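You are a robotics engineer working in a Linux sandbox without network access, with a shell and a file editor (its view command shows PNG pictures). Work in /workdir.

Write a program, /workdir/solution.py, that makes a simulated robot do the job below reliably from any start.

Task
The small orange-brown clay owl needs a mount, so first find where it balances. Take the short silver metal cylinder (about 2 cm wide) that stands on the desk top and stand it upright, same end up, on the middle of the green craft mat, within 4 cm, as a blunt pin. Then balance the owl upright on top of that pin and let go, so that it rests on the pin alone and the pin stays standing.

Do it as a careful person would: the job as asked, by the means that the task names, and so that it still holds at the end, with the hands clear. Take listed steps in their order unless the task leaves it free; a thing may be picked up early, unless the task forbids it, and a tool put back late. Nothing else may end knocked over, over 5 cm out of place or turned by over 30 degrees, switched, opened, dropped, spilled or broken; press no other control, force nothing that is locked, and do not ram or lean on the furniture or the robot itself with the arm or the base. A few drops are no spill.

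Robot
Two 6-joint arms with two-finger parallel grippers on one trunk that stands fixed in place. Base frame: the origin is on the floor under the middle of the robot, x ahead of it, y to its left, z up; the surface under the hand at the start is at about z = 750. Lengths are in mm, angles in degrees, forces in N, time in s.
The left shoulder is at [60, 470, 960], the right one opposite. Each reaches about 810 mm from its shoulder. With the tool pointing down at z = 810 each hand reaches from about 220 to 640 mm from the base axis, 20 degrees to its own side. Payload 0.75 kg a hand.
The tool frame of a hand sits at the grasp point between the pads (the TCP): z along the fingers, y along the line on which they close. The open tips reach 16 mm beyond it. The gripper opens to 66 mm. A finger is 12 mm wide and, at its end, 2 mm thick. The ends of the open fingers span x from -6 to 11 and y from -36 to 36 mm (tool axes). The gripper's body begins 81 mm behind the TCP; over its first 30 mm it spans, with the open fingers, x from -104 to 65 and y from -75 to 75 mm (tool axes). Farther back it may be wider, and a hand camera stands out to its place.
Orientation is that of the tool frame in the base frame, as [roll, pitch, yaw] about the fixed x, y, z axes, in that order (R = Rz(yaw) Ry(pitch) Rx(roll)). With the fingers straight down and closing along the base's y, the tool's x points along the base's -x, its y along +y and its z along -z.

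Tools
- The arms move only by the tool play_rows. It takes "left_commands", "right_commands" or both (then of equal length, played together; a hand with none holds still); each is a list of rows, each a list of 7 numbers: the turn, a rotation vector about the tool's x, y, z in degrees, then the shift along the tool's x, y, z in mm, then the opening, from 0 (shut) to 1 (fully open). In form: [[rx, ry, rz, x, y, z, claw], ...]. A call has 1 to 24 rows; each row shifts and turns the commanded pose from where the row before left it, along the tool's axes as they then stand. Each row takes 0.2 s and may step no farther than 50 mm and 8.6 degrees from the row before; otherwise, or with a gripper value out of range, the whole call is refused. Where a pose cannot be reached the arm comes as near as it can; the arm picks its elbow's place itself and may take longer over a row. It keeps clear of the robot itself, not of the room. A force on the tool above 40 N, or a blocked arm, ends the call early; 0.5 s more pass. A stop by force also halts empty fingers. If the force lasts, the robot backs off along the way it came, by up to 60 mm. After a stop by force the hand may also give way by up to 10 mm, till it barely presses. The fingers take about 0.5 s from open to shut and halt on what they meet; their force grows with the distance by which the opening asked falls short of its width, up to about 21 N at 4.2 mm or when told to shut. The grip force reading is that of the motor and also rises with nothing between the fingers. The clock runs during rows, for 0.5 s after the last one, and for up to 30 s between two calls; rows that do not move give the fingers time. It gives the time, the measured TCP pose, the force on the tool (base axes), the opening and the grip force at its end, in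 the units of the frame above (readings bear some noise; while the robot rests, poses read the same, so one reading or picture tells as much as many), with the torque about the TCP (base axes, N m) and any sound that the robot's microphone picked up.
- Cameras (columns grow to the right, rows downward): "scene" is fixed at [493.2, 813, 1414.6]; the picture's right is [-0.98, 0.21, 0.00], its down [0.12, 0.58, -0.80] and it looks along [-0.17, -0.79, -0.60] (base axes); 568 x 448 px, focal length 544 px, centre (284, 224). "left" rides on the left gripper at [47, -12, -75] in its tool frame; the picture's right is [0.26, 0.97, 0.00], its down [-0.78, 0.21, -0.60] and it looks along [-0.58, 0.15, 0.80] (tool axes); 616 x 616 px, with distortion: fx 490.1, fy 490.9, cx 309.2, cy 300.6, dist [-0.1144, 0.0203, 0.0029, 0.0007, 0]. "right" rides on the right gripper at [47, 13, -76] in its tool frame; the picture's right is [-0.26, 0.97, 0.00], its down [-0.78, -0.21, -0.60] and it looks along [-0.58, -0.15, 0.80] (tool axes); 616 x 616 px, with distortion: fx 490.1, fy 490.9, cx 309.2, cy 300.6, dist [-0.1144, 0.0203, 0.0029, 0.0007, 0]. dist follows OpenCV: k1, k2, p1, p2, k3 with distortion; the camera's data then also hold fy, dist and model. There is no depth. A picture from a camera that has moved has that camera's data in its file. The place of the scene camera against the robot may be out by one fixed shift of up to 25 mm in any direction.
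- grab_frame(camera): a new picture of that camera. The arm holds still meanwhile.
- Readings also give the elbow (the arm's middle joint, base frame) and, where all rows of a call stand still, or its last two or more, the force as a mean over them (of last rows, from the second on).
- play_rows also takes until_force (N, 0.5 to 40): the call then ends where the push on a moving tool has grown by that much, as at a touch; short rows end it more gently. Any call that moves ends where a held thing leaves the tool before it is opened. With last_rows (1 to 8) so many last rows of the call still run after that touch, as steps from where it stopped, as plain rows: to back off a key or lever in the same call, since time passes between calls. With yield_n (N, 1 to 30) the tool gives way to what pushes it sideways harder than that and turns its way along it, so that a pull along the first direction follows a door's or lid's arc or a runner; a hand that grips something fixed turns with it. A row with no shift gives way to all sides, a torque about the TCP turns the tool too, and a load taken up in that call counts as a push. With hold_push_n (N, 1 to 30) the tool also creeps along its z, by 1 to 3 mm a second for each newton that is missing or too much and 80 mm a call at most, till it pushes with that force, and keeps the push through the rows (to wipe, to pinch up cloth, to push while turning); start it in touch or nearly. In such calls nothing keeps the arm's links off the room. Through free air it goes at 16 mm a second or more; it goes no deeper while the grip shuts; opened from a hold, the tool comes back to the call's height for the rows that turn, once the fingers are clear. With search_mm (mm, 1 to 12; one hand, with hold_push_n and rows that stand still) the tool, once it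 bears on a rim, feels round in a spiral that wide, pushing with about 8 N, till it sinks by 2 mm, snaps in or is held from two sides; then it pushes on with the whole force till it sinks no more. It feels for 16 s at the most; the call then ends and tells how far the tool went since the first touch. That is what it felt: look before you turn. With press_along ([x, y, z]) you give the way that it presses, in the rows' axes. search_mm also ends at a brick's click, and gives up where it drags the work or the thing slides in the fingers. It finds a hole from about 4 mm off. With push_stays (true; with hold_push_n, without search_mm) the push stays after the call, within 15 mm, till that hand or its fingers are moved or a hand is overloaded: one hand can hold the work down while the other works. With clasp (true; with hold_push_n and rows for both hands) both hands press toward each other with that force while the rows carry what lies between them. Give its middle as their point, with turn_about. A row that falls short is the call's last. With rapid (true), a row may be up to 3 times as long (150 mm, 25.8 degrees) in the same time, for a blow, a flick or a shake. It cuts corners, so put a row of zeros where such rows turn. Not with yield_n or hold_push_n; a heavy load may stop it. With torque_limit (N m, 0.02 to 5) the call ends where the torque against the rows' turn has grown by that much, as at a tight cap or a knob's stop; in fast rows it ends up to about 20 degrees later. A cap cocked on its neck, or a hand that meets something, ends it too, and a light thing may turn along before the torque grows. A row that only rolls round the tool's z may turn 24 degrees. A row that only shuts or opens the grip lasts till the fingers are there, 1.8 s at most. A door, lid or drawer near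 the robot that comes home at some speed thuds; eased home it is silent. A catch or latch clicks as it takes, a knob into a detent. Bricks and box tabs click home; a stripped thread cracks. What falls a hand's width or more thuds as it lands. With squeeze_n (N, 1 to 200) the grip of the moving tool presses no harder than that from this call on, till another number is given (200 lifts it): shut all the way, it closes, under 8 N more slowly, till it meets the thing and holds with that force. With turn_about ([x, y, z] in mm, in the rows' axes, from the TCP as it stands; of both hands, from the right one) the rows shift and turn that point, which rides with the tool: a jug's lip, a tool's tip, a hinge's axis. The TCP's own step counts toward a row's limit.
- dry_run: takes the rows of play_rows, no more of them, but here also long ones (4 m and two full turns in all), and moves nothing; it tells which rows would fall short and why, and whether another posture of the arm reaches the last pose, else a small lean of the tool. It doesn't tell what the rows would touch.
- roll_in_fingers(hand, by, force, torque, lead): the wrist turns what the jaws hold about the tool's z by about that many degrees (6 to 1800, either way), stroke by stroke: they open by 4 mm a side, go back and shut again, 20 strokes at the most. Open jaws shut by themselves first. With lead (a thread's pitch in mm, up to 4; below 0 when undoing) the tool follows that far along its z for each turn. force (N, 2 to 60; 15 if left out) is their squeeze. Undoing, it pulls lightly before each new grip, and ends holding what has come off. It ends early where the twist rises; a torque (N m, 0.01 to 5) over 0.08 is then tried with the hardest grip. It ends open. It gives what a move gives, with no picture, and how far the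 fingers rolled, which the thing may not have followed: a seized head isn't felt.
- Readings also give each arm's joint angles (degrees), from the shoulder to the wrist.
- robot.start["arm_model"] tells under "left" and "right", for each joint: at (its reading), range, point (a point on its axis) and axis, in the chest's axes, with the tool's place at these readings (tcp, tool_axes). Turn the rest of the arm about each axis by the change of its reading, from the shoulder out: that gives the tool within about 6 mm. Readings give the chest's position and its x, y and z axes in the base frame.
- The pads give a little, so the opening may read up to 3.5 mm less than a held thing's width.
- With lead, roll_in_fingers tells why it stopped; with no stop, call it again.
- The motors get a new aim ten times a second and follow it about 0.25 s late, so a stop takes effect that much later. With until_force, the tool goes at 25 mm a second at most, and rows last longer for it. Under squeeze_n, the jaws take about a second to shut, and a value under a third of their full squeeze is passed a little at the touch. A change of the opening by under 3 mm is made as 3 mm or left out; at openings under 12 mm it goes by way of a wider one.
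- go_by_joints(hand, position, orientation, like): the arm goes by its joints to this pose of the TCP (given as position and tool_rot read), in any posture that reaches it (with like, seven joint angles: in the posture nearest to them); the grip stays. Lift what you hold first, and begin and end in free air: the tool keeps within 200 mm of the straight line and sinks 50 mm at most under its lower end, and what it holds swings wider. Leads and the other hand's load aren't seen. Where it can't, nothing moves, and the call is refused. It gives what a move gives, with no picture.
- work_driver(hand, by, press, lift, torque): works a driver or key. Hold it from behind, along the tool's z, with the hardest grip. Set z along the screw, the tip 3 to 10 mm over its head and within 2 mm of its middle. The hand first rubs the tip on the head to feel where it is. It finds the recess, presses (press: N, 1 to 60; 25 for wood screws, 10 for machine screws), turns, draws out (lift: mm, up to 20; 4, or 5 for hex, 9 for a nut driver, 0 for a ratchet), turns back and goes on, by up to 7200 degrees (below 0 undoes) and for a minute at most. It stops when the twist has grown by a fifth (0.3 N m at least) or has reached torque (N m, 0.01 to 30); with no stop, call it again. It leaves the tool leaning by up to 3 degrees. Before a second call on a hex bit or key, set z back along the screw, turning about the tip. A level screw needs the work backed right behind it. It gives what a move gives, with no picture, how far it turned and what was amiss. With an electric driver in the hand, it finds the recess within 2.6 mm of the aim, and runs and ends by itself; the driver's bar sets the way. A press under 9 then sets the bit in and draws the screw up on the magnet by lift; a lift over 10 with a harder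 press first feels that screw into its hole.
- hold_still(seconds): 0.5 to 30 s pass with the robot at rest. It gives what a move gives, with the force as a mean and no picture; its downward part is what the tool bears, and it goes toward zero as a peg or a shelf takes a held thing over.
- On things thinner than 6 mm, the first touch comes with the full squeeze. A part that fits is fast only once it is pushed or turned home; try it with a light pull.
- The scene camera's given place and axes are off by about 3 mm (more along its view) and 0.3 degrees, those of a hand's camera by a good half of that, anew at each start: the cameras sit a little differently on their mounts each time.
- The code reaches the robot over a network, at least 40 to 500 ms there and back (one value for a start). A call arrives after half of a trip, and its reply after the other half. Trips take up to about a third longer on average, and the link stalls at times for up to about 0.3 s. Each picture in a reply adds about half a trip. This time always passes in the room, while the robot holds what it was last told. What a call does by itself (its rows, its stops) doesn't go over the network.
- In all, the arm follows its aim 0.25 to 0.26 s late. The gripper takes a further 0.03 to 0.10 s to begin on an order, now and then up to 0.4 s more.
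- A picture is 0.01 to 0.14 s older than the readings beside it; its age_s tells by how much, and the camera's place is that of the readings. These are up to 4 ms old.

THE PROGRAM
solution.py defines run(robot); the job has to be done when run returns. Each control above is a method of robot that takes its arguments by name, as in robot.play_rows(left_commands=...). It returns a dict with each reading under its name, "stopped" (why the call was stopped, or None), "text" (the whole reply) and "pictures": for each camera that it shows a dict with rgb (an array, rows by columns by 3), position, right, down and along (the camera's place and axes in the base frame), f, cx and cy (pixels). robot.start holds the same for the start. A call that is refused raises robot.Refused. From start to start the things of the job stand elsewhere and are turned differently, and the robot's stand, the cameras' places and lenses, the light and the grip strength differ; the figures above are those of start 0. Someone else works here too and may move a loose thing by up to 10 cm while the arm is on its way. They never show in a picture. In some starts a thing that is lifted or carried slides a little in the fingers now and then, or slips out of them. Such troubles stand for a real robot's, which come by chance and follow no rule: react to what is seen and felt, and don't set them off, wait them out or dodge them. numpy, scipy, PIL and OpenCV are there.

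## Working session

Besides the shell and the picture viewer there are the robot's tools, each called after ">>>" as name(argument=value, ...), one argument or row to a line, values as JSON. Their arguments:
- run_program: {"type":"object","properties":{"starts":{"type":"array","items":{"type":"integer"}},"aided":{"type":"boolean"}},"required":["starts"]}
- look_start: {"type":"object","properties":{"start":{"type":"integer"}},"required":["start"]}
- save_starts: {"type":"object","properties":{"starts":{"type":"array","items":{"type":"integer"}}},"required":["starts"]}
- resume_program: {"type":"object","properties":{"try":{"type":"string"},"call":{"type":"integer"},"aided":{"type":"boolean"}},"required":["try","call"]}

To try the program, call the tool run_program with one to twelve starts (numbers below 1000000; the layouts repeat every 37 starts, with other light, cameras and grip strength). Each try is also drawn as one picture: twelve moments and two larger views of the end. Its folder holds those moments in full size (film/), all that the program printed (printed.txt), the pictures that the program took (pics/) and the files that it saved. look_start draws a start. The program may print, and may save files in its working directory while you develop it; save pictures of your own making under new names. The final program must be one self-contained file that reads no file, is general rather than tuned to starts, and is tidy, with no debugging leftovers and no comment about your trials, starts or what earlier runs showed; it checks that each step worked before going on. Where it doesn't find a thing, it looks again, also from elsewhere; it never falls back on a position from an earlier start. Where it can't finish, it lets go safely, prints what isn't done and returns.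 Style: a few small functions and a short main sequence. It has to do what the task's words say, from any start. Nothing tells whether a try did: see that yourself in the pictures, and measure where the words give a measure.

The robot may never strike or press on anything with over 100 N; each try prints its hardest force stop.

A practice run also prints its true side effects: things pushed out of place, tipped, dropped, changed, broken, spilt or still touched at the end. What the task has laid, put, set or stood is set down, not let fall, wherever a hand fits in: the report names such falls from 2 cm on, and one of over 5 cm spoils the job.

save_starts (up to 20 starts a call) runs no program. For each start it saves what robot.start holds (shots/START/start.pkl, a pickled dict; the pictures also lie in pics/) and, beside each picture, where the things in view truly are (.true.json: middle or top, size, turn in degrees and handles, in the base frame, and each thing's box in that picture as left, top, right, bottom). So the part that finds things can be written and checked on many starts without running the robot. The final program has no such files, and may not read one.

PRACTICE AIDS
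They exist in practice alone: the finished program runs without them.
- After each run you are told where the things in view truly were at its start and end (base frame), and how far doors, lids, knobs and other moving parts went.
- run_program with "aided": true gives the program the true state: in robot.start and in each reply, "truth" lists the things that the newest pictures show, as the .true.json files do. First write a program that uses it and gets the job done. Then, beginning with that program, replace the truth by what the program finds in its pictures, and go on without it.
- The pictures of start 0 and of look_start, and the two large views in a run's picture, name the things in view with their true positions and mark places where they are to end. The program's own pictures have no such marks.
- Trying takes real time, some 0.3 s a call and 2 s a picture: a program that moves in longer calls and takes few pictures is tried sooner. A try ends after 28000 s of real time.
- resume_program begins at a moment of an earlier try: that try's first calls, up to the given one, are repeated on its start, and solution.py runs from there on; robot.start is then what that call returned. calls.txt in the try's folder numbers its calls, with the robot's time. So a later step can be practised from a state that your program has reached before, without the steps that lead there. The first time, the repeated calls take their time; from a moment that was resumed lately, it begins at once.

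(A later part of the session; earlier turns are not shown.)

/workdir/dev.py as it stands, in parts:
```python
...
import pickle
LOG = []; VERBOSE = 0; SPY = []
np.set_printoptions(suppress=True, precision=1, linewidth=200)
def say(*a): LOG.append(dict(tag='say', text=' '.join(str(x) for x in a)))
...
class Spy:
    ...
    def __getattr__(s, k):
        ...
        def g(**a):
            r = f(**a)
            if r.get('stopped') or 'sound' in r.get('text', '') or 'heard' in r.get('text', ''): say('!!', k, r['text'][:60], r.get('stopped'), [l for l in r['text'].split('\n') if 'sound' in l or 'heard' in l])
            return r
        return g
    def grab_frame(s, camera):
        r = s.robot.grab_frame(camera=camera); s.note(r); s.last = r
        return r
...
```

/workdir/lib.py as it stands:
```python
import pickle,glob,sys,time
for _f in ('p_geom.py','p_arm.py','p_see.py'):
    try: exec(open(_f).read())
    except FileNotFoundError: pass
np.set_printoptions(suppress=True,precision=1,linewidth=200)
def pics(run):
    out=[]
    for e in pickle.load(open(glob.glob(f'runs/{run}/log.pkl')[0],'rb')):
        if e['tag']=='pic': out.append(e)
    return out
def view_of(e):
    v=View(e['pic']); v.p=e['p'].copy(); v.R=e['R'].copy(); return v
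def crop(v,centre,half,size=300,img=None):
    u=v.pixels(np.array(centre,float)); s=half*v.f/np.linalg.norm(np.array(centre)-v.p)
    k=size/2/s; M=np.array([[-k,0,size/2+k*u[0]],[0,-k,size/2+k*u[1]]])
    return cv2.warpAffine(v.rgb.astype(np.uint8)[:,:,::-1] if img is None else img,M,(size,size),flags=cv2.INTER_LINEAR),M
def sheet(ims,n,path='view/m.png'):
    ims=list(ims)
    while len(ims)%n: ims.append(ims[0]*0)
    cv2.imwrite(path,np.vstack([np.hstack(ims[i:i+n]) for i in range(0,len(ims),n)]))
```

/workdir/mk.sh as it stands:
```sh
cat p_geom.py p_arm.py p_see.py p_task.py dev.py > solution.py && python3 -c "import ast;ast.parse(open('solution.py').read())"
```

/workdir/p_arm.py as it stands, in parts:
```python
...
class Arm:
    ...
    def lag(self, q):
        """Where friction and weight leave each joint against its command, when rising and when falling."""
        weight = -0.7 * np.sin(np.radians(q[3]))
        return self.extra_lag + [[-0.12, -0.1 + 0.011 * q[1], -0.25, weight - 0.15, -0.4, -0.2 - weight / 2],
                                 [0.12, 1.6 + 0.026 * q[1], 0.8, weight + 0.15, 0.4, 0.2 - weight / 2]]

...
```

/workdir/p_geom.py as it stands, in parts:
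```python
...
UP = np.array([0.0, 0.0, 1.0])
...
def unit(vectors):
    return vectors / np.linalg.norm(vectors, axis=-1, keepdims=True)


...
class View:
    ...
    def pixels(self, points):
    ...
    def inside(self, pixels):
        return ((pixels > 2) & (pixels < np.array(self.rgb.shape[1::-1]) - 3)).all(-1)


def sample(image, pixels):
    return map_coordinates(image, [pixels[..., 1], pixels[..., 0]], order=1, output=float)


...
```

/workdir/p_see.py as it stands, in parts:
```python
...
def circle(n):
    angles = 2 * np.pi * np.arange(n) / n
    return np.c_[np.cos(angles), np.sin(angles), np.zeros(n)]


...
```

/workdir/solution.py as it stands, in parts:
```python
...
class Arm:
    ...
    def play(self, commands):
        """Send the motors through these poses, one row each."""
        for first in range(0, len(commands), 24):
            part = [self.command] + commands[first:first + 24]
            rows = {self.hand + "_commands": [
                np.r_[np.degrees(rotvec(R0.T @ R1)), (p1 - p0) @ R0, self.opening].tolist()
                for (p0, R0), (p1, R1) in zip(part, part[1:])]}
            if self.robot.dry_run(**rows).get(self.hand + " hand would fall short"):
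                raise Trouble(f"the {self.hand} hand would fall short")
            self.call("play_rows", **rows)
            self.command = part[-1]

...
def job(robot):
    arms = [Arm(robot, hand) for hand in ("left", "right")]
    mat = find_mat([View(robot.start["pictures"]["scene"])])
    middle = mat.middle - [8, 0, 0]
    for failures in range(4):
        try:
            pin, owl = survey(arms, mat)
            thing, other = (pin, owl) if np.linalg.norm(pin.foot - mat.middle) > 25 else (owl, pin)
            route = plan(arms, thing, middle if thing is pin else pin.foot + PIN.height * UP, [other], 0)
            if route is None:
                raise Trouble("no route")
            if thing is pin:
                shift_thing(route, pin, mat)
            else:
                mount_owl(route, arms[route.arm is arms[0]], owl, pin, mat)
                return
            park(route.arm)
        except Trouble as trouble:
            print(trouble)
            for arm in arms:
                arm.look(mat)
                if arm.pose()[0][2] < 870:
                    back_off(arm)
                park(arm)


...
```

View /workdir/view/m.png

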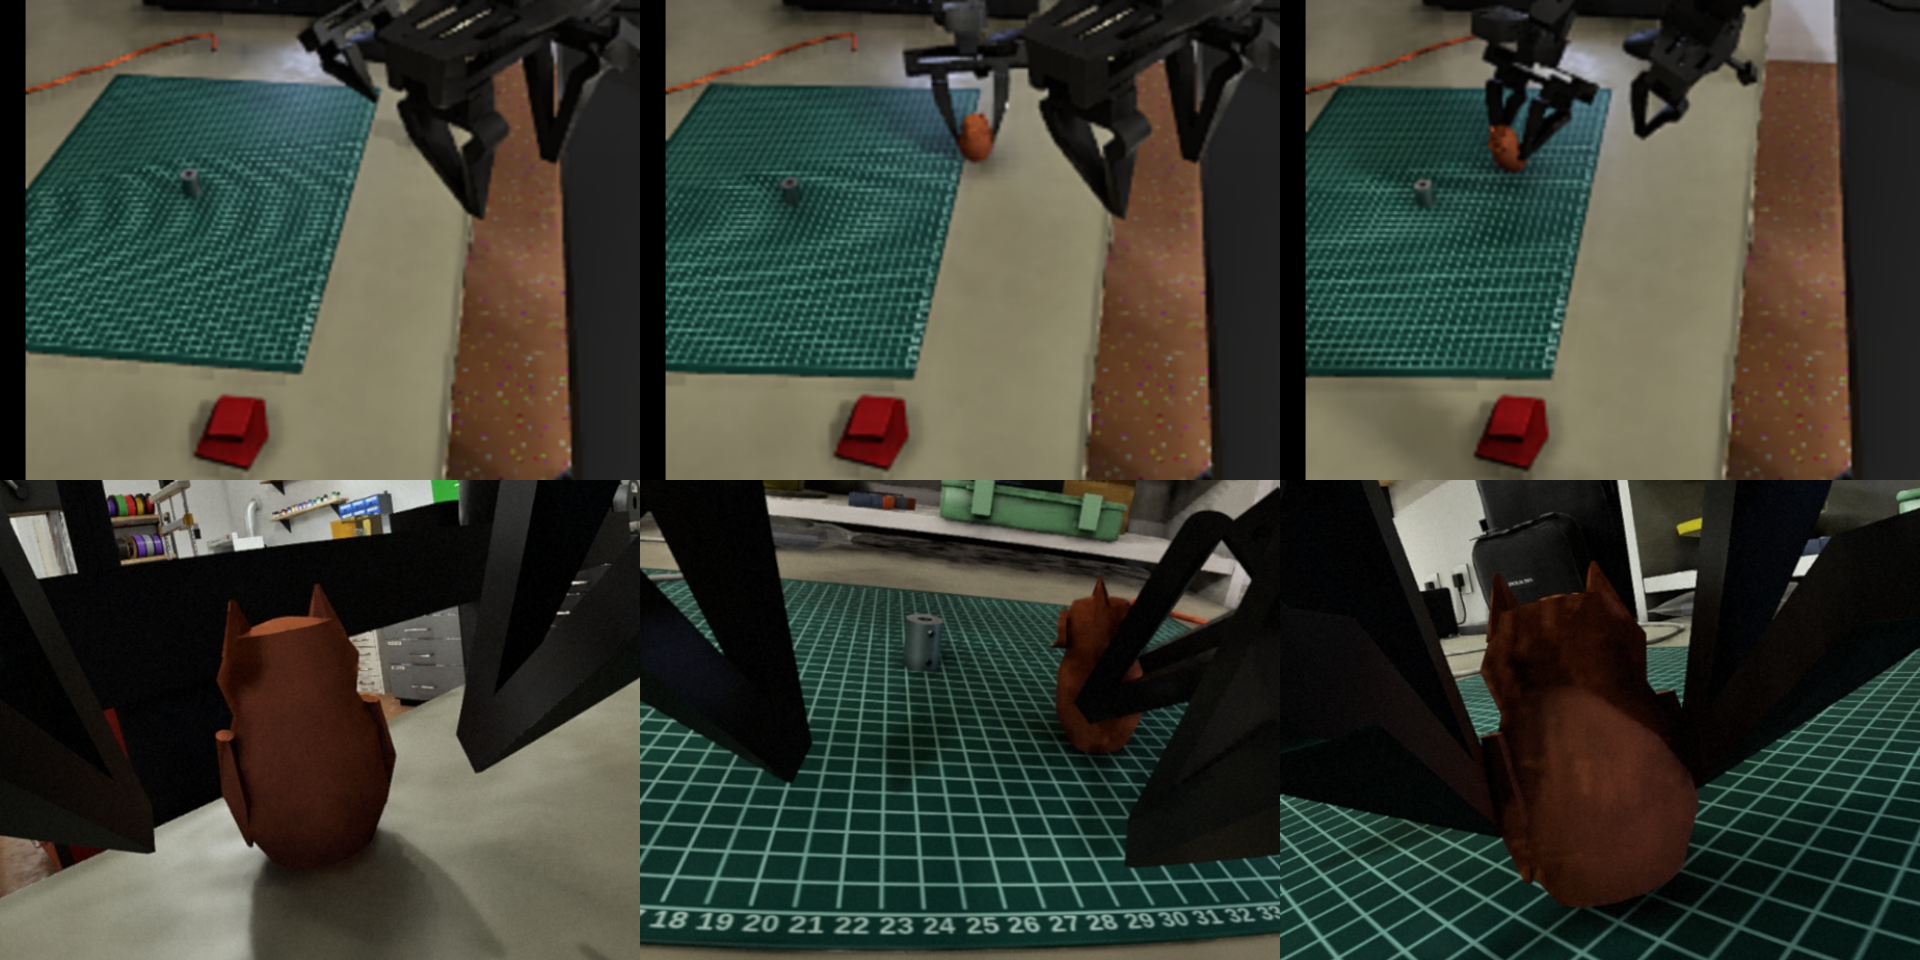

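```bash
cd /workdir && python3 - <<'E'
s=open('dev.py').read()
s=s.replace('''            return r
        return g''','''            if k == 'play_rows' and CHUNK < 24:
                h = 'left' if 'left_commands' in a else 'right'
                if r[h + '_width'] < 50:
                    s.grab_frame(h)
                    say('     tick %.1f'%r['t'], r[h + '_position'], r[h + '_width'], r[h + '_finger_force'], {k: (t['centre'], t['yaw'], t.get('tilt')) for k, t in s.now.items()})
            return r
        return g''')
s=s.replace("LOG = [];","CHUNK = 4; LOG = [];")
open('dev.py','w').write(s)
E
sh mk.sh; sed -i 's/range(0, len(commands), 24)/range(0, len(commands), CHUNK if self.opening < 1 else 24)/; s/commands\[first:first + 24\]/commands[first:first + (CHUNK if self.opening < 1 else 24)]/; s/for failures in range(4)/for failures in range(2)/' solution.py
```

```text
(no output)
```

>>> run_program(
  starts=[1,4],
  aided=true,
)

```text
start 1: the program ran to its end; ended at 87 s after 102 calls; force stops 0; side effects: none; picture: runs/011_start1/film.png
truly, at the start (base frame, mm): shaft coupler middle [308.0, 151.0, 762.0], turned -31.0 degrees; green craft mat middle [595.0, -28.0, 751.0], turned -90.0 degrees; clay owl middle [327.0, -147.0, 778.0], turned -112.0 degrees; motor mount middle [449.0, 290.0, 758.0], turned -90.0 degrees; computer mouse middle [415.0, -378.0, 765.0], turned -96.0 degrees; laptop lid middle [440.0, 570.0, 774.0], turned to -0.0 degrees (shut 0.0, open 115.0); laptop middle [440.0, 570.0, 758.0], turned -90.0 degrees; filament tube middle [606.0, -444.0, 1097.0]
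truly, at the end (base frame, mm): shaft coupler middle [587.0, -27.0, 764.0], turned -69.0 degrees; green craft mat middle [595.0, -28.0, 751.0], turned -90.0 degrees; clay owl middle [339.0, -209.0, 778.0], turned -117.0 degrees; computer mouse middle [415.0, -378.0, 765.0], turned -96.0 degrees; filament tube middle [606.0, -444.0, 1097.0]; motor mount middle [449.0, 290.0, 758.0], turned -90.0 degrees; laptop lid middle [440.0, 570.0, 774.0], turned to -0.0 degrees (shut 0.0, open 115.0); laptop middle [440.0, 570.0, 758.0], turned -90.0 degrees
truly, parts that move: laptop lid turns from 0 (shut) to 115 (open) degrees: -0 at the start, -0 to -0 on the way, -0 at the end; desk printer print head slides from 0 (shut) to 140 (open) mm: 0 at the start, 0 to 0 on the way, 0 at the end; belt tension knob turns from 0 (shut) to 360 (open) degrees: 0 at the start, 0 to 0 on the way, 0 at the end; desk printer gantry slides from 0 (shut) to 240 (open) mm: -0 at the start, -0 to -0 on the way, -0 at the end; desk printer bed slides from 0 (shut) to 110 (open) mm: 0 at the start, 0 to 0 on the way, 0 at the end
the owl is not where it was

start 4: the program ran to its end; ended at 153 s after 205 calls; force stops 0; side effects: none; picture: runs/011_start4/film.png
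truly, at the start (base frame, mm): shaft coupler middle [303.0, 169.0, 762.0], turned 1.0 degrees; green craft mat middle [545.0, 22.0, 751.0], turned -90.0 degrees; clay owl middle [332.0, -144.0, 778.0], turned 110.0 degrees; motor mount middle [399.0, 340.0, 758.0], turned -90.0 degrees; computer mouse middle [365.0, -328.0, 765.0], turned -96.0 degrees; filament tube middle [556.0, -394.0, 1097.0]
truly, at the end (base frame, mm): shaft coupler middle [539.0, 19.0, 764.0], turned 101.0 degrees; green craft mat middle [545.0, 22.0, 751.0], turned -90.0 degrees; clay owl middle [538.0, 19.0, 805.0], turned 60.0 degrees; filament tube middle [556.0, -394.0, 1097.0]; computer mouse middle [365.0, -328.0, 765.0], turned -96.0 degrees; motor mount middle [399.0, 340.0, 758.0], turned -90.0 degrees; belt tension knob middle [305.0, -587.0, 800.0], turned to 0.0 degrees (shut 0.0, open 360.0); desk printer print head middle [537.0, -554.0, 924.0], slid to 0.0 (shut 0.0, open 140.0); short black lead middle [289.0, -586.0, 752.0]; laptop lid middle [390.0, 620.0, 774.0], turned to -0.0 degrees (shut 0.0, open 115.0); print head cable middle [596.0, -597.0, 1103.0]; desk printer gantry middle [591.0, -554.0, 896.0], slid to -0.0 (shut 0.0, open 240.0); black build plate middle [530.0, -599.0, 854.0], turned -90.0 degrees
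truly, parts that move: laptop lid turns from 0 (shut) to 115 (open) degrees: -0 at the start, -0 to -0 on the way, -0 at the end; belt tension knob turns from 0 (shut) to 360 (open) degrees: 0 at the start, 0 to 0 on the way, 0 at the end; desk printer print head slides from 0 (shut) to 140 (open) mm: 0 at the start, 0 to 0 on the way, 0 at the end; desk printer gantry slides from 0 (shut) to 240 (open) mm: -0 at the start, -0 to -0 on the way, -0 at the end; desk printer bed slides from 0 (shut) to 110 (open) mm: 0 at the start, 0 to 0 on the way, 0 at the end; green organiser box right clip turns from 0 (shut) to 80 (open) degrees: 0 at the start, 0 to 0 on the way, 0 at the end; green organiser box lid turns from 0 (shut) to 110 (open) degrees: -0 at the start, -0 to -0 on the way, -0 at the end; green organiser box left clip turns from 0 (shut) to 80 (open) degrees: 0 at the start, 0 to 0 on the way, 0 at the end
```

```bash
cd /workdir && cat > ticks.py <<'E'
import sys,re,ast,numpy as np
np.set_printoptions(suppress=True,precision=0)
for l in open(f'runs/{sys.argv[1]}/say.txt'):
    if 'tick' in l:
        m=re.match(r'\s+tick (\S+) (\[.*?\]) (\S+) (\S+) (\{.*)',l); p=np.array(eval(m[2])); T=eval(m[5]); k='owl' if float(m[3])>25 else 'coupler'
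        if k in T: print(m[1],k[0],'z %.0f'%p[2],'rel',np.array(T[k][0])-p,'w',m[3],'foot',T[k][0][2]-(28.5 if k=='owl' else 12.5),'tilt',T[k][2],'mat',T.get('mat',[[0]])[0][0])
    elif l.startswith(('plan','!!')): print(l.strip()[:200])
E
python3 ticks.py 011_start1; python3 ticks.py 011_start4
```

```text
plan 11.3 right tilt 40 heading 100 59 via [0. 0. 0.]
26.6 c z 777 rel [  0.   2. -14.] w 17.9 foot 750.5 tilt 0 mat 595.0
28.4 c z 788 rel [  1.   1. -14.] w 17.9 foot 761.5 tilt 0 mat 595.0
30.2 c z 788 rel [  0.   1. -14.] w 17.9 foot 761.5 tilt 0 mat 595.0
32.0 c z 787 rel [  1.   2. -13.] w 17.9 foot 761.5 tilt 0 mat 595.0
33.9 c z 789 rel [  1.   2. -13.] w 17.9 foot 763.5 tilt 0 mat 595.0
35.6 c z 788 rel [  2.   2. -12.] w 17.9 foot 763.5 tilt 0 mat 595.0
37.4 c z 789 rel [  2.   2. -13.] w 17.9 foot 763.5 tilt 0 mat 595.0
39.2 c z 789 rel [  2.   2. -12.] w 17.9 foot 764.5 tilt 0 mat 595.0
41.0 c z 793 rel [  3.   2. -12.] w 17.9 foot 768.5 tilt 1 mat 595.0
42.8 c z 791 rel [  2.   2. -12.] w 17.9 foot 766.5 tilt 0 mat 595.0
44.8 c z 792 rel [  2.   3. -12.] w 17.9 foot 767.5 tilt 0 mat 595.0
46.8 c z 791 rel [  3.   2. -13.] w 17.9 foot 765.5 tilt 0 mat 595.0
48.0 c z 791 rel [  2.   2. -13.] w 17.9 foot 765.5 tilt 0 mat 595.0
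49.7 c z 783 rel [  2.   1. -13.] w 17.9 foot 757.5 tilt 0 mat 595.0
51.1 c z 783 rel [  3.   1. -13.] w 17.9 foot 757.5 tilt 0 mat 595.0
53.0 c z 779 rel [  2.   1. -13.] w 17.9 foot 753.5 tilt 1 mat 595.0
plan 8.9 right tilt 40 heading 150 59 via [0. 0. 0.]
plan 4.5 left tilt 22 heading -140 -44 via [0. 0. 0.]
27.8 c z 771 rel [-4. -3. -8.] w 18.0 foot 750.5 tilt 0 mat 545.0
29.7 c z 786 rel [-3. -3. -9.] w 18.0 foot 764.5 tilt 0 mat 545.0
31.5 c z 786 rel [-3. -4. -9.] w 18.0 foot 764.5 tilt 0 mat 545.0
33.3 c z 787 rel [ -1.  -5. -12.] w 18.0 foot 762.5 tilt 0 mat 545.0
35.2 c z 788 rel [ -0.  -6. -13.] w 18.0 foot 762.5 tilt 0 mat 545.0
37.0 c z 788 rel [ -1.  -5. -13.] w 18.0 foot 762.5 tilt 0 mat 545.0
38.8 c z 788 rel [  1.  -6. -14.] w 18.0 foot 761.5 tilt 0 mat 545.0
40.6 c z 789 rel [  2.  -5. -14.] w 18.0 foot 762.5 tilt 1 mat 545.0
42.6 c z 790 rel [  3.  -4. -16.] w 18.0 foot 761.5 tilt 1 mat 545.0
44.4 c z 790 rel [  4.  -2. -17.] w 18.0 foot 760.5 tilt 1 mat 545.0
46.3 c z 790 rel [  6.  -1. -17.] w 18.0 foot 760.5 tilt 1 mat 545.0
48.1 c z 791 rel [  7.   0. -18.] w 18.0 foot 760.5 tilt 1 mat 545.0
50.0 c z 790 rel [  7.   1. -18.] w 18.0 foot 759.5 tilt 1 mat 545.0
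51.8 c z 792 rel [  7.   0. -17.] w 18.0 foot 762.5 tilt 1 mat 545.0
53.0 c z 792 rel [  7.   1. -17.] w 18.0 foot 762.5 tilt 1 mat 545.0
55.0 c z 782 rel [  7.   1. -17.] w 18.0 foot 752.5 tilt 1 mat 545.0
56.5 c z 782 rel [  6.   0. -17.] w 18.0 foot 752.5 tilt 1 mat 545.0
58.7 c z 782 rel [  8.   1. -16.] w 18.0 foot 752.5 tilt 0 mat 545.0
plan 8.2 right tilt 40 heading 110 65 via [0. 0. 0.]
96.2 o z 770 rel [4. 2. 9.] w 33.2 foot 750.5 tilt 0 mat 545.0
98.1 o z 773 rel [4. 2. 8.] w 33.2 foot 752.5 tilt 0 mat 545.0
100.0 o z 776 rel [ 5. -1.  5.] w 34.4 foot 752.5 tilt 0 mat 545.0
101.8 o z 777 rel [ 5. -1.  5.] w 32.8 foot 753.5 tilt 0 mat 545.0
103.7 o z 777 rel [ 6. -2.  6.] w 32.8 foot 754.5 tilt 0 mat 545.0
105.5 o z 778 rel [ 6. -2.  6.] w 32.8 foot 755.5 tilt 1 mat 545.0
107.4 o z 779 rel [ 5. -2.  8.] w 32.8 foot 758.5 tilt 0 mat 545.0
108.8 o z 779 rel [ 4. -2.  4.] w 33.2 foot 754.5 tilt 1 mat 545.0
115.9 o z 802 rel [ 5. -2.  4.] w 33.2 foot 778.5 tilt 1 mat 545.0
117.2 o z 803 rel [ 5. -1.  4.] w 33.2 foot 778.5 tilt 1 mat 545.0
118.6 o z 807 rel [ 4. -2.  5.] w 33.2 foot 783.5 tilt 0 mat 545.0
120.0 o z 809 rel [ 4. -2.  4.] w 33.2 foot 784.5 tilt 0 mat 545.0
121.4 o z 811 rel [ 5. -2.  5.] w 33.2 foot 787.5 tilt 1 mat 545.0
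124.1 o z 809 rel [ 5. -0.  5.] w 33.2 foot 785.5 tilt 1 mat 545.0
126.1 o z 808 rel [ 4. -1.  5.] w 33.2 foot 784.5 tilt 1 mat 545.0
127.6 o z 807 rel [ 4. -0.  6.] w 33.2 foot 784.5 tilt 1 mat 545.0
129.1 o z 808 rel [4. 0. 5.] w 33.2 foot 784.5 tilt 1 mat 545.0
130.6 o z 808 rel [ 4. -1.  5.] w 33.2 foot 784.5 tilt 1 mat 545.0
132.7 o z 800 rel [ 3. -0.  6.] w 33.2 foot 777.5 tilt 1 mat 545.0
134.2 o z 801 rel [ 4. -0.  5.] w 33.2 foot 777.5 tilt 1 mat 545.0
135.6 o z 804 rel [ 4. -0.  6.] w 33.2 foot 781.5 tilt 1 mat 545.0
137.8 o z 802 rel [4. 0. 5.] w 33.2 foot 778.5 tilt 0 mat 545.0
140.0 o z 800 rel [ 4. -0.  6.] w 33.2 foot 777.5 tilt 1 mat 545.0
```

```bash
cd /workdir && grep -v tick runs/011_start1/say.txt | tail -22 | cut -c1-200; cat > lagplot.py <<'E'
from lib import *
import matplotlib; matplotlib.use('Agg'); import matplotlib.pyplot as plt
fig,ax=plt.subplots(2,3,figsize=(19,10)); ax=ax.ravel()
cols=plt.cm.tab10.colors; n=0
for run in sys.argv[1:]:
    L=[e for e in pickle.load(open(f'runs/{run}/log.pkl','rb')) if e['tag']=='move']
    for h in('left','right'):
        M=[e for e in L if e['h']==h]
        if len(M)<6: continue
        q=np.array([e['q'] for e in M]); lag=q-np.array([e['aim'] for e in M]); way=np.array([e['way'] for e in M])
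        s=np.sin(np.radians(q[:,1]+11.23)); f=np.sin(np.radians(q[:,1]+q[:,2]))
        X=[q[:,0],s+0.55*f,f,q[:,3],q[:,4],q[:,5]]
        for j in range(6):
            for w,mk in((0,'^'),(1,'v')):
                k=way[:,j]==w; ax[j].scatter(X[j][k],lag[k,j],marker=mk,s=22,color=cols[n%10],label=run+h[0] if j==0 and w==0 else None)
        n+=1
ax[0].legend(fontsize=7)
for a in ax: a.grid()
plt.tight_layout(); plt.savefig('view/m.png',dpi=90)
E
python3 lagplot.py 010_start0 010_start1 010_start3 010_start8 011_start4
```

```text
    49.7 r go [594.5 -34.4 779. ] err [ 0.3 -1.7  0.6] F [-19.2, -12.1, 6.8] w 17.9
    51.1 r go [594.5 -34.4 779. ] err [ 0.5 -0.8  0.1] F [-10.2, -8.3, 4.8] w 17.9
look 6 r grid [-0.1  0.1  0.1  0.   0.5 -1.3] [ 2.1 -1.4 -0.9] {'coupler': ([587.0, -29.0, 770.0], 0), 'owl': ([327.0, -147.0, 778.0], 0)}
    53.0 r go [594.5 -34.4 774.5] err [1.  0.2 1. ] F [-1.7, -1.6, 4.8] w 17.9
    58.7 r go [ 548.9 -111.4  885.3] err [-0.3 -0.1 -2.8] F [18.0, 11.1, -7.1] w 65.5
look 7 r grid [-0.1  0.1  0.1  0.   0.5 -1.3] [ 1.7 -0.3 -0.8] {'coupler': ([587.0, -27.0, 764.0], 0), 'owl': ([327.0, -147.0, 778.0], 0)}
look 8 l grid [-0.   0.   0.  -0.4  0.6  0.8] [ 4.2  0.5 -2. ] {'coupler': ([587.0, -27.0, 764.0], 0), 'owl': ([327.0, -147.0, 778.0], 0)}
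  find owl ('err', array([  0.7, -13.9,  -9.2]))
  find cylinder ('err', array([0., 0., 0.]))
look 9 r grid [-0.1  0.1  0.1  0.1  0.5 -1.4] [ 2.5 -0.8  1.7] {'coupler': ([587.0, -27.0, 764.0], 0), 'owl': ([327.0, -147.0, 778.0], 0)}
plan 8.9 right tilt 40 heading 150 59 via [0. 0. 0.]
look 10 r grid [-0.4  0.1  0.1  0.2  0.6 -1.6] [ 4.1  2.4 -2.2] {'coupler': ([587.0, -27.0, 764.0], 0), 'owl': ([327.0, -147.0, 778.0], 0)}
  find owl ('err', array([1.5, 0.1, 0.6]))
    74.7 r go [ 396.5 -182.4  818.1] err [ 1.2  0.5 -0.1] F [4.7, 1.2, 5.4] w 65.5
    75.9 r go [ 396.5 -182.4  818.1] err [ 0.   1.2 -0.1] F [17.5, 9.6, -7.0] w 65.5
    77.1 r go [ 396.5 -182.4  818.1] err [0.5 1.5 1.1] F [-17.1, -8.5, 3.5] w 65.5
    78.3 r go [ 396.5 -182.4  818.1] err [ 0.4  0.2 -0.2] F [-0.4, 0.6, 4.2] w 65.5
look 11 r grid [-0.5  0.1  0.1  0.3  0.7 -1.8] [ 4.   2.6 -1.7] {'coupler': ([587.0, -27.0, 764.0], 0), 'owl': ([339.0, -209.0, 778.0], 0)}
  find owl None
look 12 l grid [-0.   0.   0.  -0.4  0.7  0.8] [ 4.4  1.6 -1.5] {'coupler': ([587.0, -27.0, 764.0], 0), 'owl': ([339.0, -209.0, 778.0], 0)}
look 13 r NOGRID [-0.5  0.1  0.1  0.3  0.7 -1.8] [ 4.   2.6 -1.7] {'coupler': ([587.0, -27.0, 764.0], 0), 'owl': ([339.0, -209.0, 778.0], 0)}
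    84.9 r go [ 475.  -228.4  928.4] err [ 0.1 -1.9 -2.6] F [-23.7, -6.8, -1.7] w 65.5Traceback (most recent call last):
  File "/workdir/lagplot.py", line 2, in <module>
    import matplotlib; matplotlib.use('Agg'); import matplotlib.pyplot as plt
    ^^^^^^^^^^^^^^^^^
ModuleNotFoundError: No module named 'matplotlib'
```

```bash
cd /workdir && cat > lagfit.py <<'E'
from lib import *
np.set_printoptions(precision=2)
D=[]
for run in sys.argv[1:]:
    for d in sorted(glob.glob(f'runs/{run}*')):
        L=[e for e in pickle.load(open(f'{d}/log.pkl','rb')) if e['tag']=='move']
        prev={}
        for e in L:
            e['id']=d[5:]+e['h'][0]; e['dq']=e['q']-prev.get(e['h'],e['q']+99); prev[e['h']]=e['q']; D.append(e)
q=np.array([e['q'] for e in D]); lag=q-np.array([e['aim'] for e in D]); way=np.array([e['way'] for e in D]); ids=np.array([e['id'] for e in D]); dq=np.array([e['dq'] for e in D])
r=np.radians(q); s=np.sin(r[:,1]+.196); f=np.sin(r[:,1]+r[:,2]); o=np.ones(len(q))
F={0:[o,s+f],1:[o,s,f],2:[o,f],3:[o,np.sin(r[:,3])*np.sin(r[:,4])*f,np.sin(r[:,3]+r[:,5])],4:[o,np.cos(r[:,5])],5:[o,np.sin(r[:,5])]}
for j in range(6):
    for w in(0,1):
        k=(way[:,j]==w)&(abs(dq[:,j])>[.2,.3,.4,.5,.5,.5][j]); X=np.array(F[j]).T[k]; y=lag[k,j]
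        c=least_squares(lambda c:X@c-y,np.zeros(X.shape[1]),loss='soft_l1',f_scale=.1).x; res=y-X@c
        per=np.array([np.median(res[ids[k]==i]) if (ids[k]==i).sum()>2 else np.nan for i in sorted(set(ids))])
        print(j,w,k.sum(),c,'mad %.2f'%(1.48*np.median(abs(res))),per)
print(sorted(set(ids)))
for i in('011_start4r','010_start1r'):
  for e,l in zip(D,lag):
    if e['id']==i and i[2]=='1': print('%.0f'%e['t'],e['q'][1:3],'dq',e['dq'][1:3],e['way'][1:3],'lag',l[1:3],'miss',e['miss'][1:3],e['err'])
E
python3 lagfit.py 010 011
```

```text
0 0 48 [-0.06 -0.04] mad 0.09 [ 0.02   nan   nan -0.02   nan -0.01  0.08   nan -0.04   nan -0.02]
0 1 48 [ 0.13 -0.01] mad 0.09 [ 0.     nan   nan -0.04 -0.06 -0.05  0.05   nan  0.01  0.06   nan]
1 0 86 [-0.42  0.64  0.26] mad 0.12 [ 0.02   nan   nan -0.05  0.01 -0.03  0.08   nan -0.01  0.03 -0.03]
1 1 37 [0.11 1.84 1.54] mad 0.19 [-0.06   nan   nan  0.11  0.06  0.06 -0.21   nan   nan   nan -0.03]
2 0 64 [-0.62  0.75] mad 0.23 [ 0.09   nan -0.28 -0.08 -0.1  -0.02  0.08   nan  0.03  0.    0.05]
2 1 61 [0.34 0.54] mad 0.33 [ 0.05   nan   nan  0.07 -0.13 -0.05  0.06   nan -0.1  -0.3   0.38]
3 0 56 [-0.14 -0.04  0.11] mad 0.28 [-0.17   nan   nan  0.02 -0.15  0.1   0.1    nan  0.09  0.02 -0.1 ]
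3 1 65 [ 0.14 -0.61  0.07] mad 0.30 [ 0.04   nan   nan  0.07 -0.16 -0.05  0.21   nan -0.15 -0.09  0.25]
4 0 57 [-0.18  0.1 ] mad 0.29 [-0.16   nan   nan -0.05  0.13  0.07  0.01   nan  0.09 -0.05 -0.08]
4 1 66 [0.25 0.09] mad 0.30 [-0.04   nan   nan -0.23 -0.06 -0.06  0.22   nan -0.08  0.09  0.03]
5 0 61 [-0.19 -0.06] mad 0.40 [-0.06   nan   nan -0.13  0.36 -0.19 -0.22   nan  0.16   nan -0.12]
5 1 50 [0.2  0.15] mad 0.35 [-0.06   nan   nan -0.07  0.09  0.26 -0.03   nan -0.06 -0.03 -0.24]
[np.str_('010_start0l'), np.str_('010_start0r'), np.str_('010_start1l'), np.str_('010_start1r'), np.str_('010_start3l'), np.str_('010_start3r'), np.str_('010_start8l'), np.str_('010_start8r'), np.str_('011_start1r'), np.str_('011_start4l'), np.str_('011_start4r')]
80 [ 26.51 114.72] dq [-99. -99.] [0 1] lag [0.18 0.53] miss [-0.01 -0.27] [1.45 1.25 0.7 ]
81 [ 26.65 114.8 ] dq [0.14 0.08] [-1  0] lag [ 0.33 -0.44] miss [ 0.14 -0.19] [-0.01  1.17  0.55]
82 [ 26.34 115.18] dq [-0.31  0.38] [1 0] lag [ 2.12 -0.15] miss [-0.17  0.19] [ 0.18 -0.99  0.65]
85 [ 31.61 114.4 ] dq [ 5.27 -0.78] [0 1] lag [-0.06  1.1 ] miss [-0.31  0.43] [ 1.35 -0.26  1.32]
86 [ 31.95 114.09] dq [ 0.34 -0.3 ] [0 1] lag [0.13 1.01] miss [0.03 0.13] [ 0.54  0.82 -0.09]
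89 [ 34.14 112.35] dq [ 2.19 -1.74] [0 1] lag [0.11 0.68] miss [-0.03 -0.27] [1.42 0.88 1.46]
90 [ 34.32 112.58] dq [0.18 0.23] [-1  0] lag [ 0.28 -0.29] miss [ 0.18 -0.04] [ 1.04  0.69 -0.59]
92 [ 34.01 112.72] dq [-0.31  0.14] [ 1 -1] lag [ 2.24 -0.15] miss [-0.16  0.14] [-1.    0.11  0.82]
93 [ 34.32 112.51] dq [ 0.31 -0.21] [0 1] lag [0.26 0.7 ] miss [ 0.14 -0.11] [ 0.23  0.27 -0.19]
109 [50.16 74.61] dq [ 15.84 -37.9 ] [0 1] lag [0.67 0.6 ] miss [ 0.3  -0.16] [-1.04  0.86 -2.03]
117 [46.9  75.45] dq [-3.26  0.84] [1 0] lag [ 3.23 -0.36] miss [ 0.6  -0.09] [-2.77 -1.73 -7.52]
119 [46.58 75.59] dq [-0.32  0.14] [1 0] lag [ 3.21 -0.26] miss [0.27 0.06] [-1.4  -0.12 -3.29]
120 [46.33 75.77] dq [-0.25  0.18] [ 1 -1] lag [ 3.09 -0.08] miss [0.02 0.18] [-1.31 -0.44 -1.58]
121 [46.17 75.69] dq [-0.15 -0.08] [-1  1] lag [2.93 0.83] miss [-0.15  0.16] [ 0.18 -0.19  0.84]
126 [57.42 53.59] dq [ 11.25 -22.11] [0 1] lag [0.22 1.68] miss [-0.38  0.93] [-1.42 -1.31 -0.98]
128 [57.79 52.88] dq [ 0.36 -0.71] [0 1] lag [0.39 1.27] miss [-0.02  0.22] [-0.48 -0.84 -1.47]
129 [57.84 52.75] dq [ 0.05 -0.13] [-1  1] lag [0.45 1.26] miss [0.05 0.09] [-0.48 -0.35 -1.16]
131 [57.93 52.54] dq [ 0.1  -0.21] [-1  1] lag [0.54 1.09] miss [ 0.1  -0.12] [-0.79  0.47 -1.06]
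133 [58.09 53.84] dq [0.16 1.31] [0 0] lag [0.37 0.27] miss [-0.04  0.55] [-1.86 -1.25 -2.98]
134 [58.03 53.93] dq [-0.06  0.09] [-1  1] lag [0.3  1.79] miss [-0.06  0.64] [-0.97 -0.9  -2.28]
136 [58.17 53.07] dq [ 0.14 -0.86] [0 1] lag [0.43 1.23] miss [ 0.04 -0.22] [0.05 0.75 0.77]
138 [58.39 52.97] dq [ 0.22 -0.1 ] [0 1] lag [0.33 1.49] miss [-0.08  0.15] [ 0.35 -0.12  0.49]
140 [57.64 55.64] dq [-0.74  2.66] [1 0] lag [3.2  0.06] miss [-0.18  0.07] [-0.08 -0.23  1.16]
146 [31.23 83.13] dq [-26.42  27.49] [1 0] lag [2.6  0.19] miss [0.   0.17] [-0.38 -0.63 -0.98]
```

```bash
cd /workdir && cat >> lib.py <<'E'
def truth_of(e,key):
    t=e['truth'].get(key); m=e['truth'].get('mat')
    if t is None: return None
    off=np.r_[(e['mat']-m['centre'])[:2],0] if m else 0
    return np.array(t['centre'])+off-[0,0,12.5 if key=='coupler' else 28.5]
E
python3 - <<'E'
from lib import *
ims=[]
for run in('010_start0','010_start3','010_start8','011_start4'):
    n=0
    for i,e in enumerate(pics(run)):
        c=truth_of(e,'coupler')
        if c is None: continue
        v=view_of(e)
        if not v.inside(v.pixels(c+[0,0,12])): continue
        im,M=crop(v,c+[0,0,12],24,158); im=np.uint8(255*(im/255.)**0.7)
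        cv2.putText(im,f"{i}{e['h'][0]} {np.linalg.norm(c-v.p):.0f}",(2,12),0,.4,(0,255,255)); ims.append(im); n+=1
        if n==18: break
print(len(ims)); sheet(ims,12)
E
```

```text
72
```

View /workdir/view/m.png

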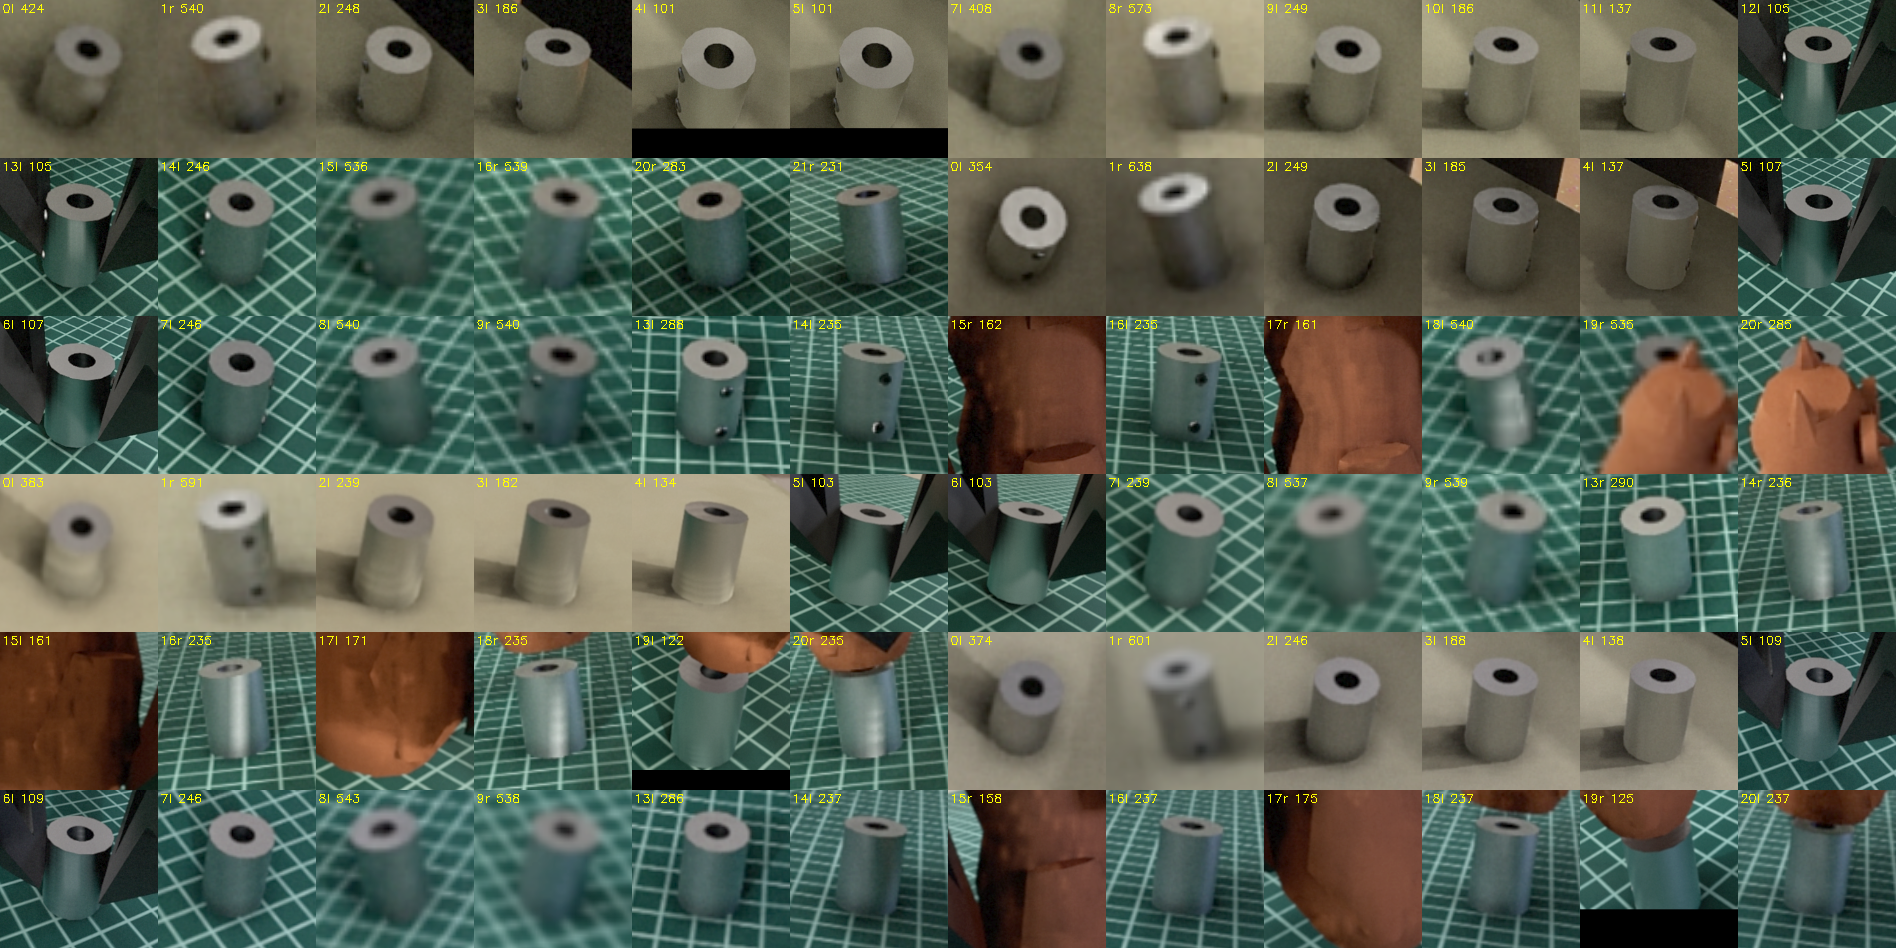

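```bash
cd /workdir && cat >> p_see.py <<'E'


# ---------------------------------------------------------------- finding the cylinder

PIN_HEIGHT = 25.0
PIN_RINGS = np.array([2.8, 5.4, 8.3, 10.7])[:, None, None] * circle(24)    # either side of the bore's and the top's rim


def pin_scores(view, colours, tops):
    """How much each place looks like the cylinder's top: an even grey ring round a dark bore."""
    pixels = view.pixels(tops[:, None, None] + PIN_RINGS)
    seen = np.stack([sample(channel, pixels) for channel in colours], -1)
    face = np.median(seen[:, 1:3], axis=(1, 2))
    bore = np.clip(seen[:, 1, :, 0] - seen[:, 0, :, 0], -0.2, 0.5).mean(1)
    rim = np.minimum(np.linalg.norm(seen[:, 2] - seen[:, 3], axis=-1), 0.35).mean(1)
    uneven = np.linalg.norm(seen[:, 1:3] - face[:, None, None], axis=-1).mean((1, 2))
    tint = np.maximum(np.linalg.norm(face[:, 1:], axis=1) - 0.45, 0)
    return (bore + 2 * rim - 1.5 * uneven - tint) * view.inside(pixels).all((1, 2))


def find_pin(view, near, reach):
    """The foot of the upright cylinder within reach of near, or None."""
    r, g, b = np.log(cv2.split(cv2.GaussianBlur(view.rgb, (0, 0), 0.7) + 10))
    colours = r, 2.5 * (r - g), 2.5 * (b - g)
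    steps = np.arange(-reach - 10.0, reach + 10)
    level = near + np.dstack([*np.meshgrid(steps, steps), np.full((len(steps),) * 2, PIN_HEIGHT)])
    flat = cv2.GaussianBlur(cv2.remap(r, view.pixels(level).astype(np.float32), None, cv2.INTER_LINEAR), (0, 0), 1.0)
    bore = np.min([np.roll(flat, step, (0, 1)) for step in np.int32(np.round(6.5 * circle(12)[:, :2]))], axis=0) - flat
    peaks = (bore == cv2.dilate(bore, np.ones((9, 9)))) & (bore > 0.04)
    tops = level[peaks][np.argsort(-bore[peaks])[:40]]
    if not len(tops):
        return None
    around = np.array(list(product((-1, 0, 1), repeat=3)))
    best = (0, None)
    for top in tops[np.argsort(-pin_scores(view, colours, tops))[:4]]:
        sight = top - view.p
        ways = np.array([unit(np.cross(sight, UP)), [*unit(sight[:2]), 0], sight / abs(sight[2]) / 2])
        for step in 1, 1, 1, 0.6, 0.6, 0.3, 0.3, 0.15:
            tries = top + step * around @ ways
            scores = pin_scores(view, colours, tries) - ((tries[:, 2] - near[2] - PIN_HEIGHT) / 20) ** 2
            top = tries[scores.argmax()]
        best = max(best, (scores.max(), top - PIN_HEIGHT * UP), key=lambda option: option[0])
    find_pin.score = best[0]
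    return best[1] if best[0] > 0.25 else None
E
cat > t_pin.py <<'E'
from lib import *
np.set_printoptions(precision=1)
for run in sys.argv[1:]:
  for d in sorted(glob.glob(f'runs/{run}*')):
    last=None; out=[]
    for i,e in enumerate(pics(d[5:])):
        c=truth_of(e,'coupler'); v=view_of(e)
        if c is None or c[2]>753.5: continue
        high=v.p[2]>1000; t=time.time(); find_pin.score=0
        f=find_pin(v,np.r_[e['mat'][:2]-[120,0],751],380) if high else find_pin(v,np.r_[c[:2]+[4,-3],751],30)
        vis=v.inside(v.pixels(c+[0,0,25]))
        if not vis and f is None: continue
        el=np.degrees(np.arcsin((v.p[2]-c[2]-25)/np.linalg.norm(v.p-c-[0,0,25])))
        out.append(f"{i}{e['h'][0]}{'' if e['grid'] else '*'} {np.linalg.norm(v.p-c):.0f}/{el:.0f} s{find_pin.score:.2f} {'-' if f is None else (f-c).round().astype(int)}")
    print(d[5:],' | '.join(out))
E
time python3 t_pin.py 010 011
```

```text
010_start0 0l 424/47 s1.11 [1 1 1] | 1r 540/34 s1.13 [ 1 -1  1] | 2l 248/43 s1.15 [2 1 2] | 3l* 186/34 s1.12 [3 1 1] | 4l* 101/51 s1.11 [1 2 1] | 5l* 101/51 s1.12 [2 2 1] | 7l 408/51 s1.08 [1 1 1] | 8r 573/32 s0.95 [ 0 -1  2] | 9l 249/44 s1.15 [1 2 2] | 10l 186/34 s1.14 [1 2 1] | 11l* 137/30 s1.14 [1 2 1] | 14l 246/44 s1.15 [ 2 -2 -1] | 15l 536/35 s1.04 [ 2 -2 -1] | 16r 539/34 s1.00 [ 2  2 -1] | 20r 283/36 s1.10 [ 2  2 -1] | 21r 231/18 s1.05 [ 4  6 -2] | 22l 161/24 s0.00 - | 23r 231/17 s1.03 [ 4  6 -2] | 24l 174/34 s0.12 - | 25r 231/17 s1.00 [ 4  5 -1] | 26l 133/48 s0.00 - | 27r 231/17 s0.01 - | 28l 129/47 s0.00 - | 29r 231/16 s0.00 - | 30l 128/47 s0.00 - | 31r 230/16 s0.00 - | 32l 126/46 s0.00 - | 33r 231/16 s0.00 - | 34l 266/48 s0.00 -
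010_start1 0l 362/58 s1.09 [1 1 1] | 1r 627/28 s0.90 [ 1 -2  2] | 2r 239/34 s1.15 [ 0 -1  1] | 3r* 182/25 s1.12 [0 0 1] | 4r* 134/17 s1.04 [1 1 1] | 7r 241/36 s1.13 [ 2  2 -1] | 8l 538/34 s1.04 [ 2 -2 -1] | 9r 542/34 s1.00 [ 2  2 -1] | 13l 289/36 s0.00 - | 14l 235/18 s0.15 - | 15r 161/14 s0.29 [-37  24   0] | 16l 235/17 s0.08 - | 17r 155/15 s0.23 - | 18l 570/32 s0.98 [ 2 -1 -1] | 19r 538/35 s0.00 - | 20r 275/30 s0.27 [-28   3  -1] | 21r 221/23 s0.34 [-35   8  -2] | 22r 175/17 s0.37 [-38 -17  -1] | 23l 291/36 s1.02 [ 3  0 -1] | 24l 236/18 s1.08 [ 5  0 -1] | 25r 164/19 s0.24 - | 26l 236/17 s1.09 [ 6  0 -1] | 27r 173/26 s0.00 - | 28l 236/17 s1.10 [ 5  0 -1] | 29r 173/28 s0.29 [-35  35   0] | 30l 538/34 s1.05 [ 2 -1 -1] | 31r 549/34 s0.11 - | 32r 310/25 s0.00 - | 33l 679/34 s0.99 [ 2  0 -1] | 34r 310/25 s0.00 -
010_start3 0l 354/62 s1.16 [1 1 1] | 1r 638/28 s1.06 [ 1 -1  1] | 2l 249/44 s1.14 [2 0 1] | 3l 185/34 s1.10 [3 1 1] | 4l* 137/30 s1.05 [3 3 2] | 7l 246/43 s1.15 [ 1 -1 -1] | 8l 540/35 s1.03 [ 2 -2 -1] | 9r 540/35 s1.00 [ 2  3 -1] | 13l 288/38 s1.14 [ 3  0 -1] | 14l 235/17 s1.09 [ 6  0 -1] | 15r 162/24 s0.25 - | 16l 235/17 s1.09 [ 7  0 -1] | 17r 161/24 s0.20 - | 18l 540/35 s0.98 [ 2 -2 -1] | 19r 535/35 s0.00 - | 20r 285/35 s0.00 - | 21r 228/26 s0.00 - | 22r 180/21 s0.00 - | 23l 288/37 s1.13 [ 3  0 -1] | 24l 237/17 s1.09 [ 7  0 -2] | 25r 160/25 s0.00 - | 26l 237/17 s1.09 [ 7  0 -2] | 27r 171/32 s0.20 - | 28l 237/17 s1.08 [ 6  0 -1] | 29r 131/48 s0.05 - | 30l 237/16 s0.96 [ 5  0 -1] | 31r 127/47 s0.00 - | 32l 237/16 s0.16 - | 33r 125/45 s0.00 - | 34l 237/16 s0.20 - | 35r 123/45 s0.00 - | 36l 237/16 s0.00 - | 37r 264/48 s0.00 -
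010_start8 0l 383/53 s1.05 [1 1 1] | 1r 591/31 s0.93 [ 1 -1  1] | 2l 239/37 s1.11 [1 1 1] | 3l 182/25 s1.07 [ 0 -2 -1] | 4l 134/18 s0.99 [1 0 0] | 7l 239/36 s1.15 [ 2 -1 -1] | 8l 537/34 s1.03 [ 2 -1 -1] | 9r 539/34 s1.01 [ 2  3 -1] | 13r 290/36 s1.14 [ 3  1 -1] | 14r 236/17 s1.02 [ 6  1 -1] | 15l 161/15 s0.02 - | 16r 235/16 s0.97 [ 6  1 -1] | 17l 171/23 s0.00 - | 18r 235/16 s1.04 [ 7  1 -1] | 19l 122/34 s0.00 - | 20r 235/16 s0.00 - | 21l 119/33 s0.00 - | 22r 234/16 s0.00 - | 23l 118/32 s0.00 - | 24r 234/15 s0.00 - | 25l 116/30 s0.00 - | 26r 234/15 s0.00 - | 27l 259/42 s0.00 -
011_start1 0l 362/58 s1.08 [1 1 1] | 1r 627/28 s0.95 [ 1 -2  2] | 2r 239/34 s1.14 [ 0 -1  1] | 3r* 182/24 s1.13 [ 1 -2  1] | 4r* 134/17 s1.05 [ 1 -1  2] | 7r 240/36 s1.14 [ 2  1 -1] | 8l 538/34 s1.03 [ 2 -3 -1] | 9r 541/34 s0.99 [ 3  2 -1] | 12l 678/34 s0.99 [ 3 -2 -1]
011_start4 0l 374/56 s1.12 [1 1 1] | 1r 601/30 s0.64 [ 1 -2  1] | 2l 246/44 s1.15 [1 1 1] | 3l 188/34 s1.16 [2 1 1] | 4l 138/30 s1.14 [1 1 1] | 6l 109/34 s1.16 [ 2 -1 -1] | 7l 246/43 s1.15 [ 2 -1 -1] | 8l 543/35 s1.04 [ 2 -2 -1] | 9r 538/35 s0.96 [ 2  2 -1] | 13l 286/37 s1.14 [ 3  0 -1] | 14l 237/17 s1.08 [ 7  0 -1] | 15r 158/14 s0.19 - | 16l 237/16 s1.06 [ 8  0 -1] | 17r 175/25 s0.00 - | 18l 237/16 s1.08 [ 7  0 -1] | 19r 125/37 s0.00 - | 20l 237/16 s0.18 - | 21r 122/35 s0.00 - | 22l 237/16 s0.00 - | 23r 121/34 s0.00 - | 24l 237/16 s0.00 - | 25r 119/31 s0.00 - | 26l 236/15 s0.00 - | 27r 261/43 s0.00 -
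real	0m5.789s
user	0m5.295s
sys	0m0.732s
```

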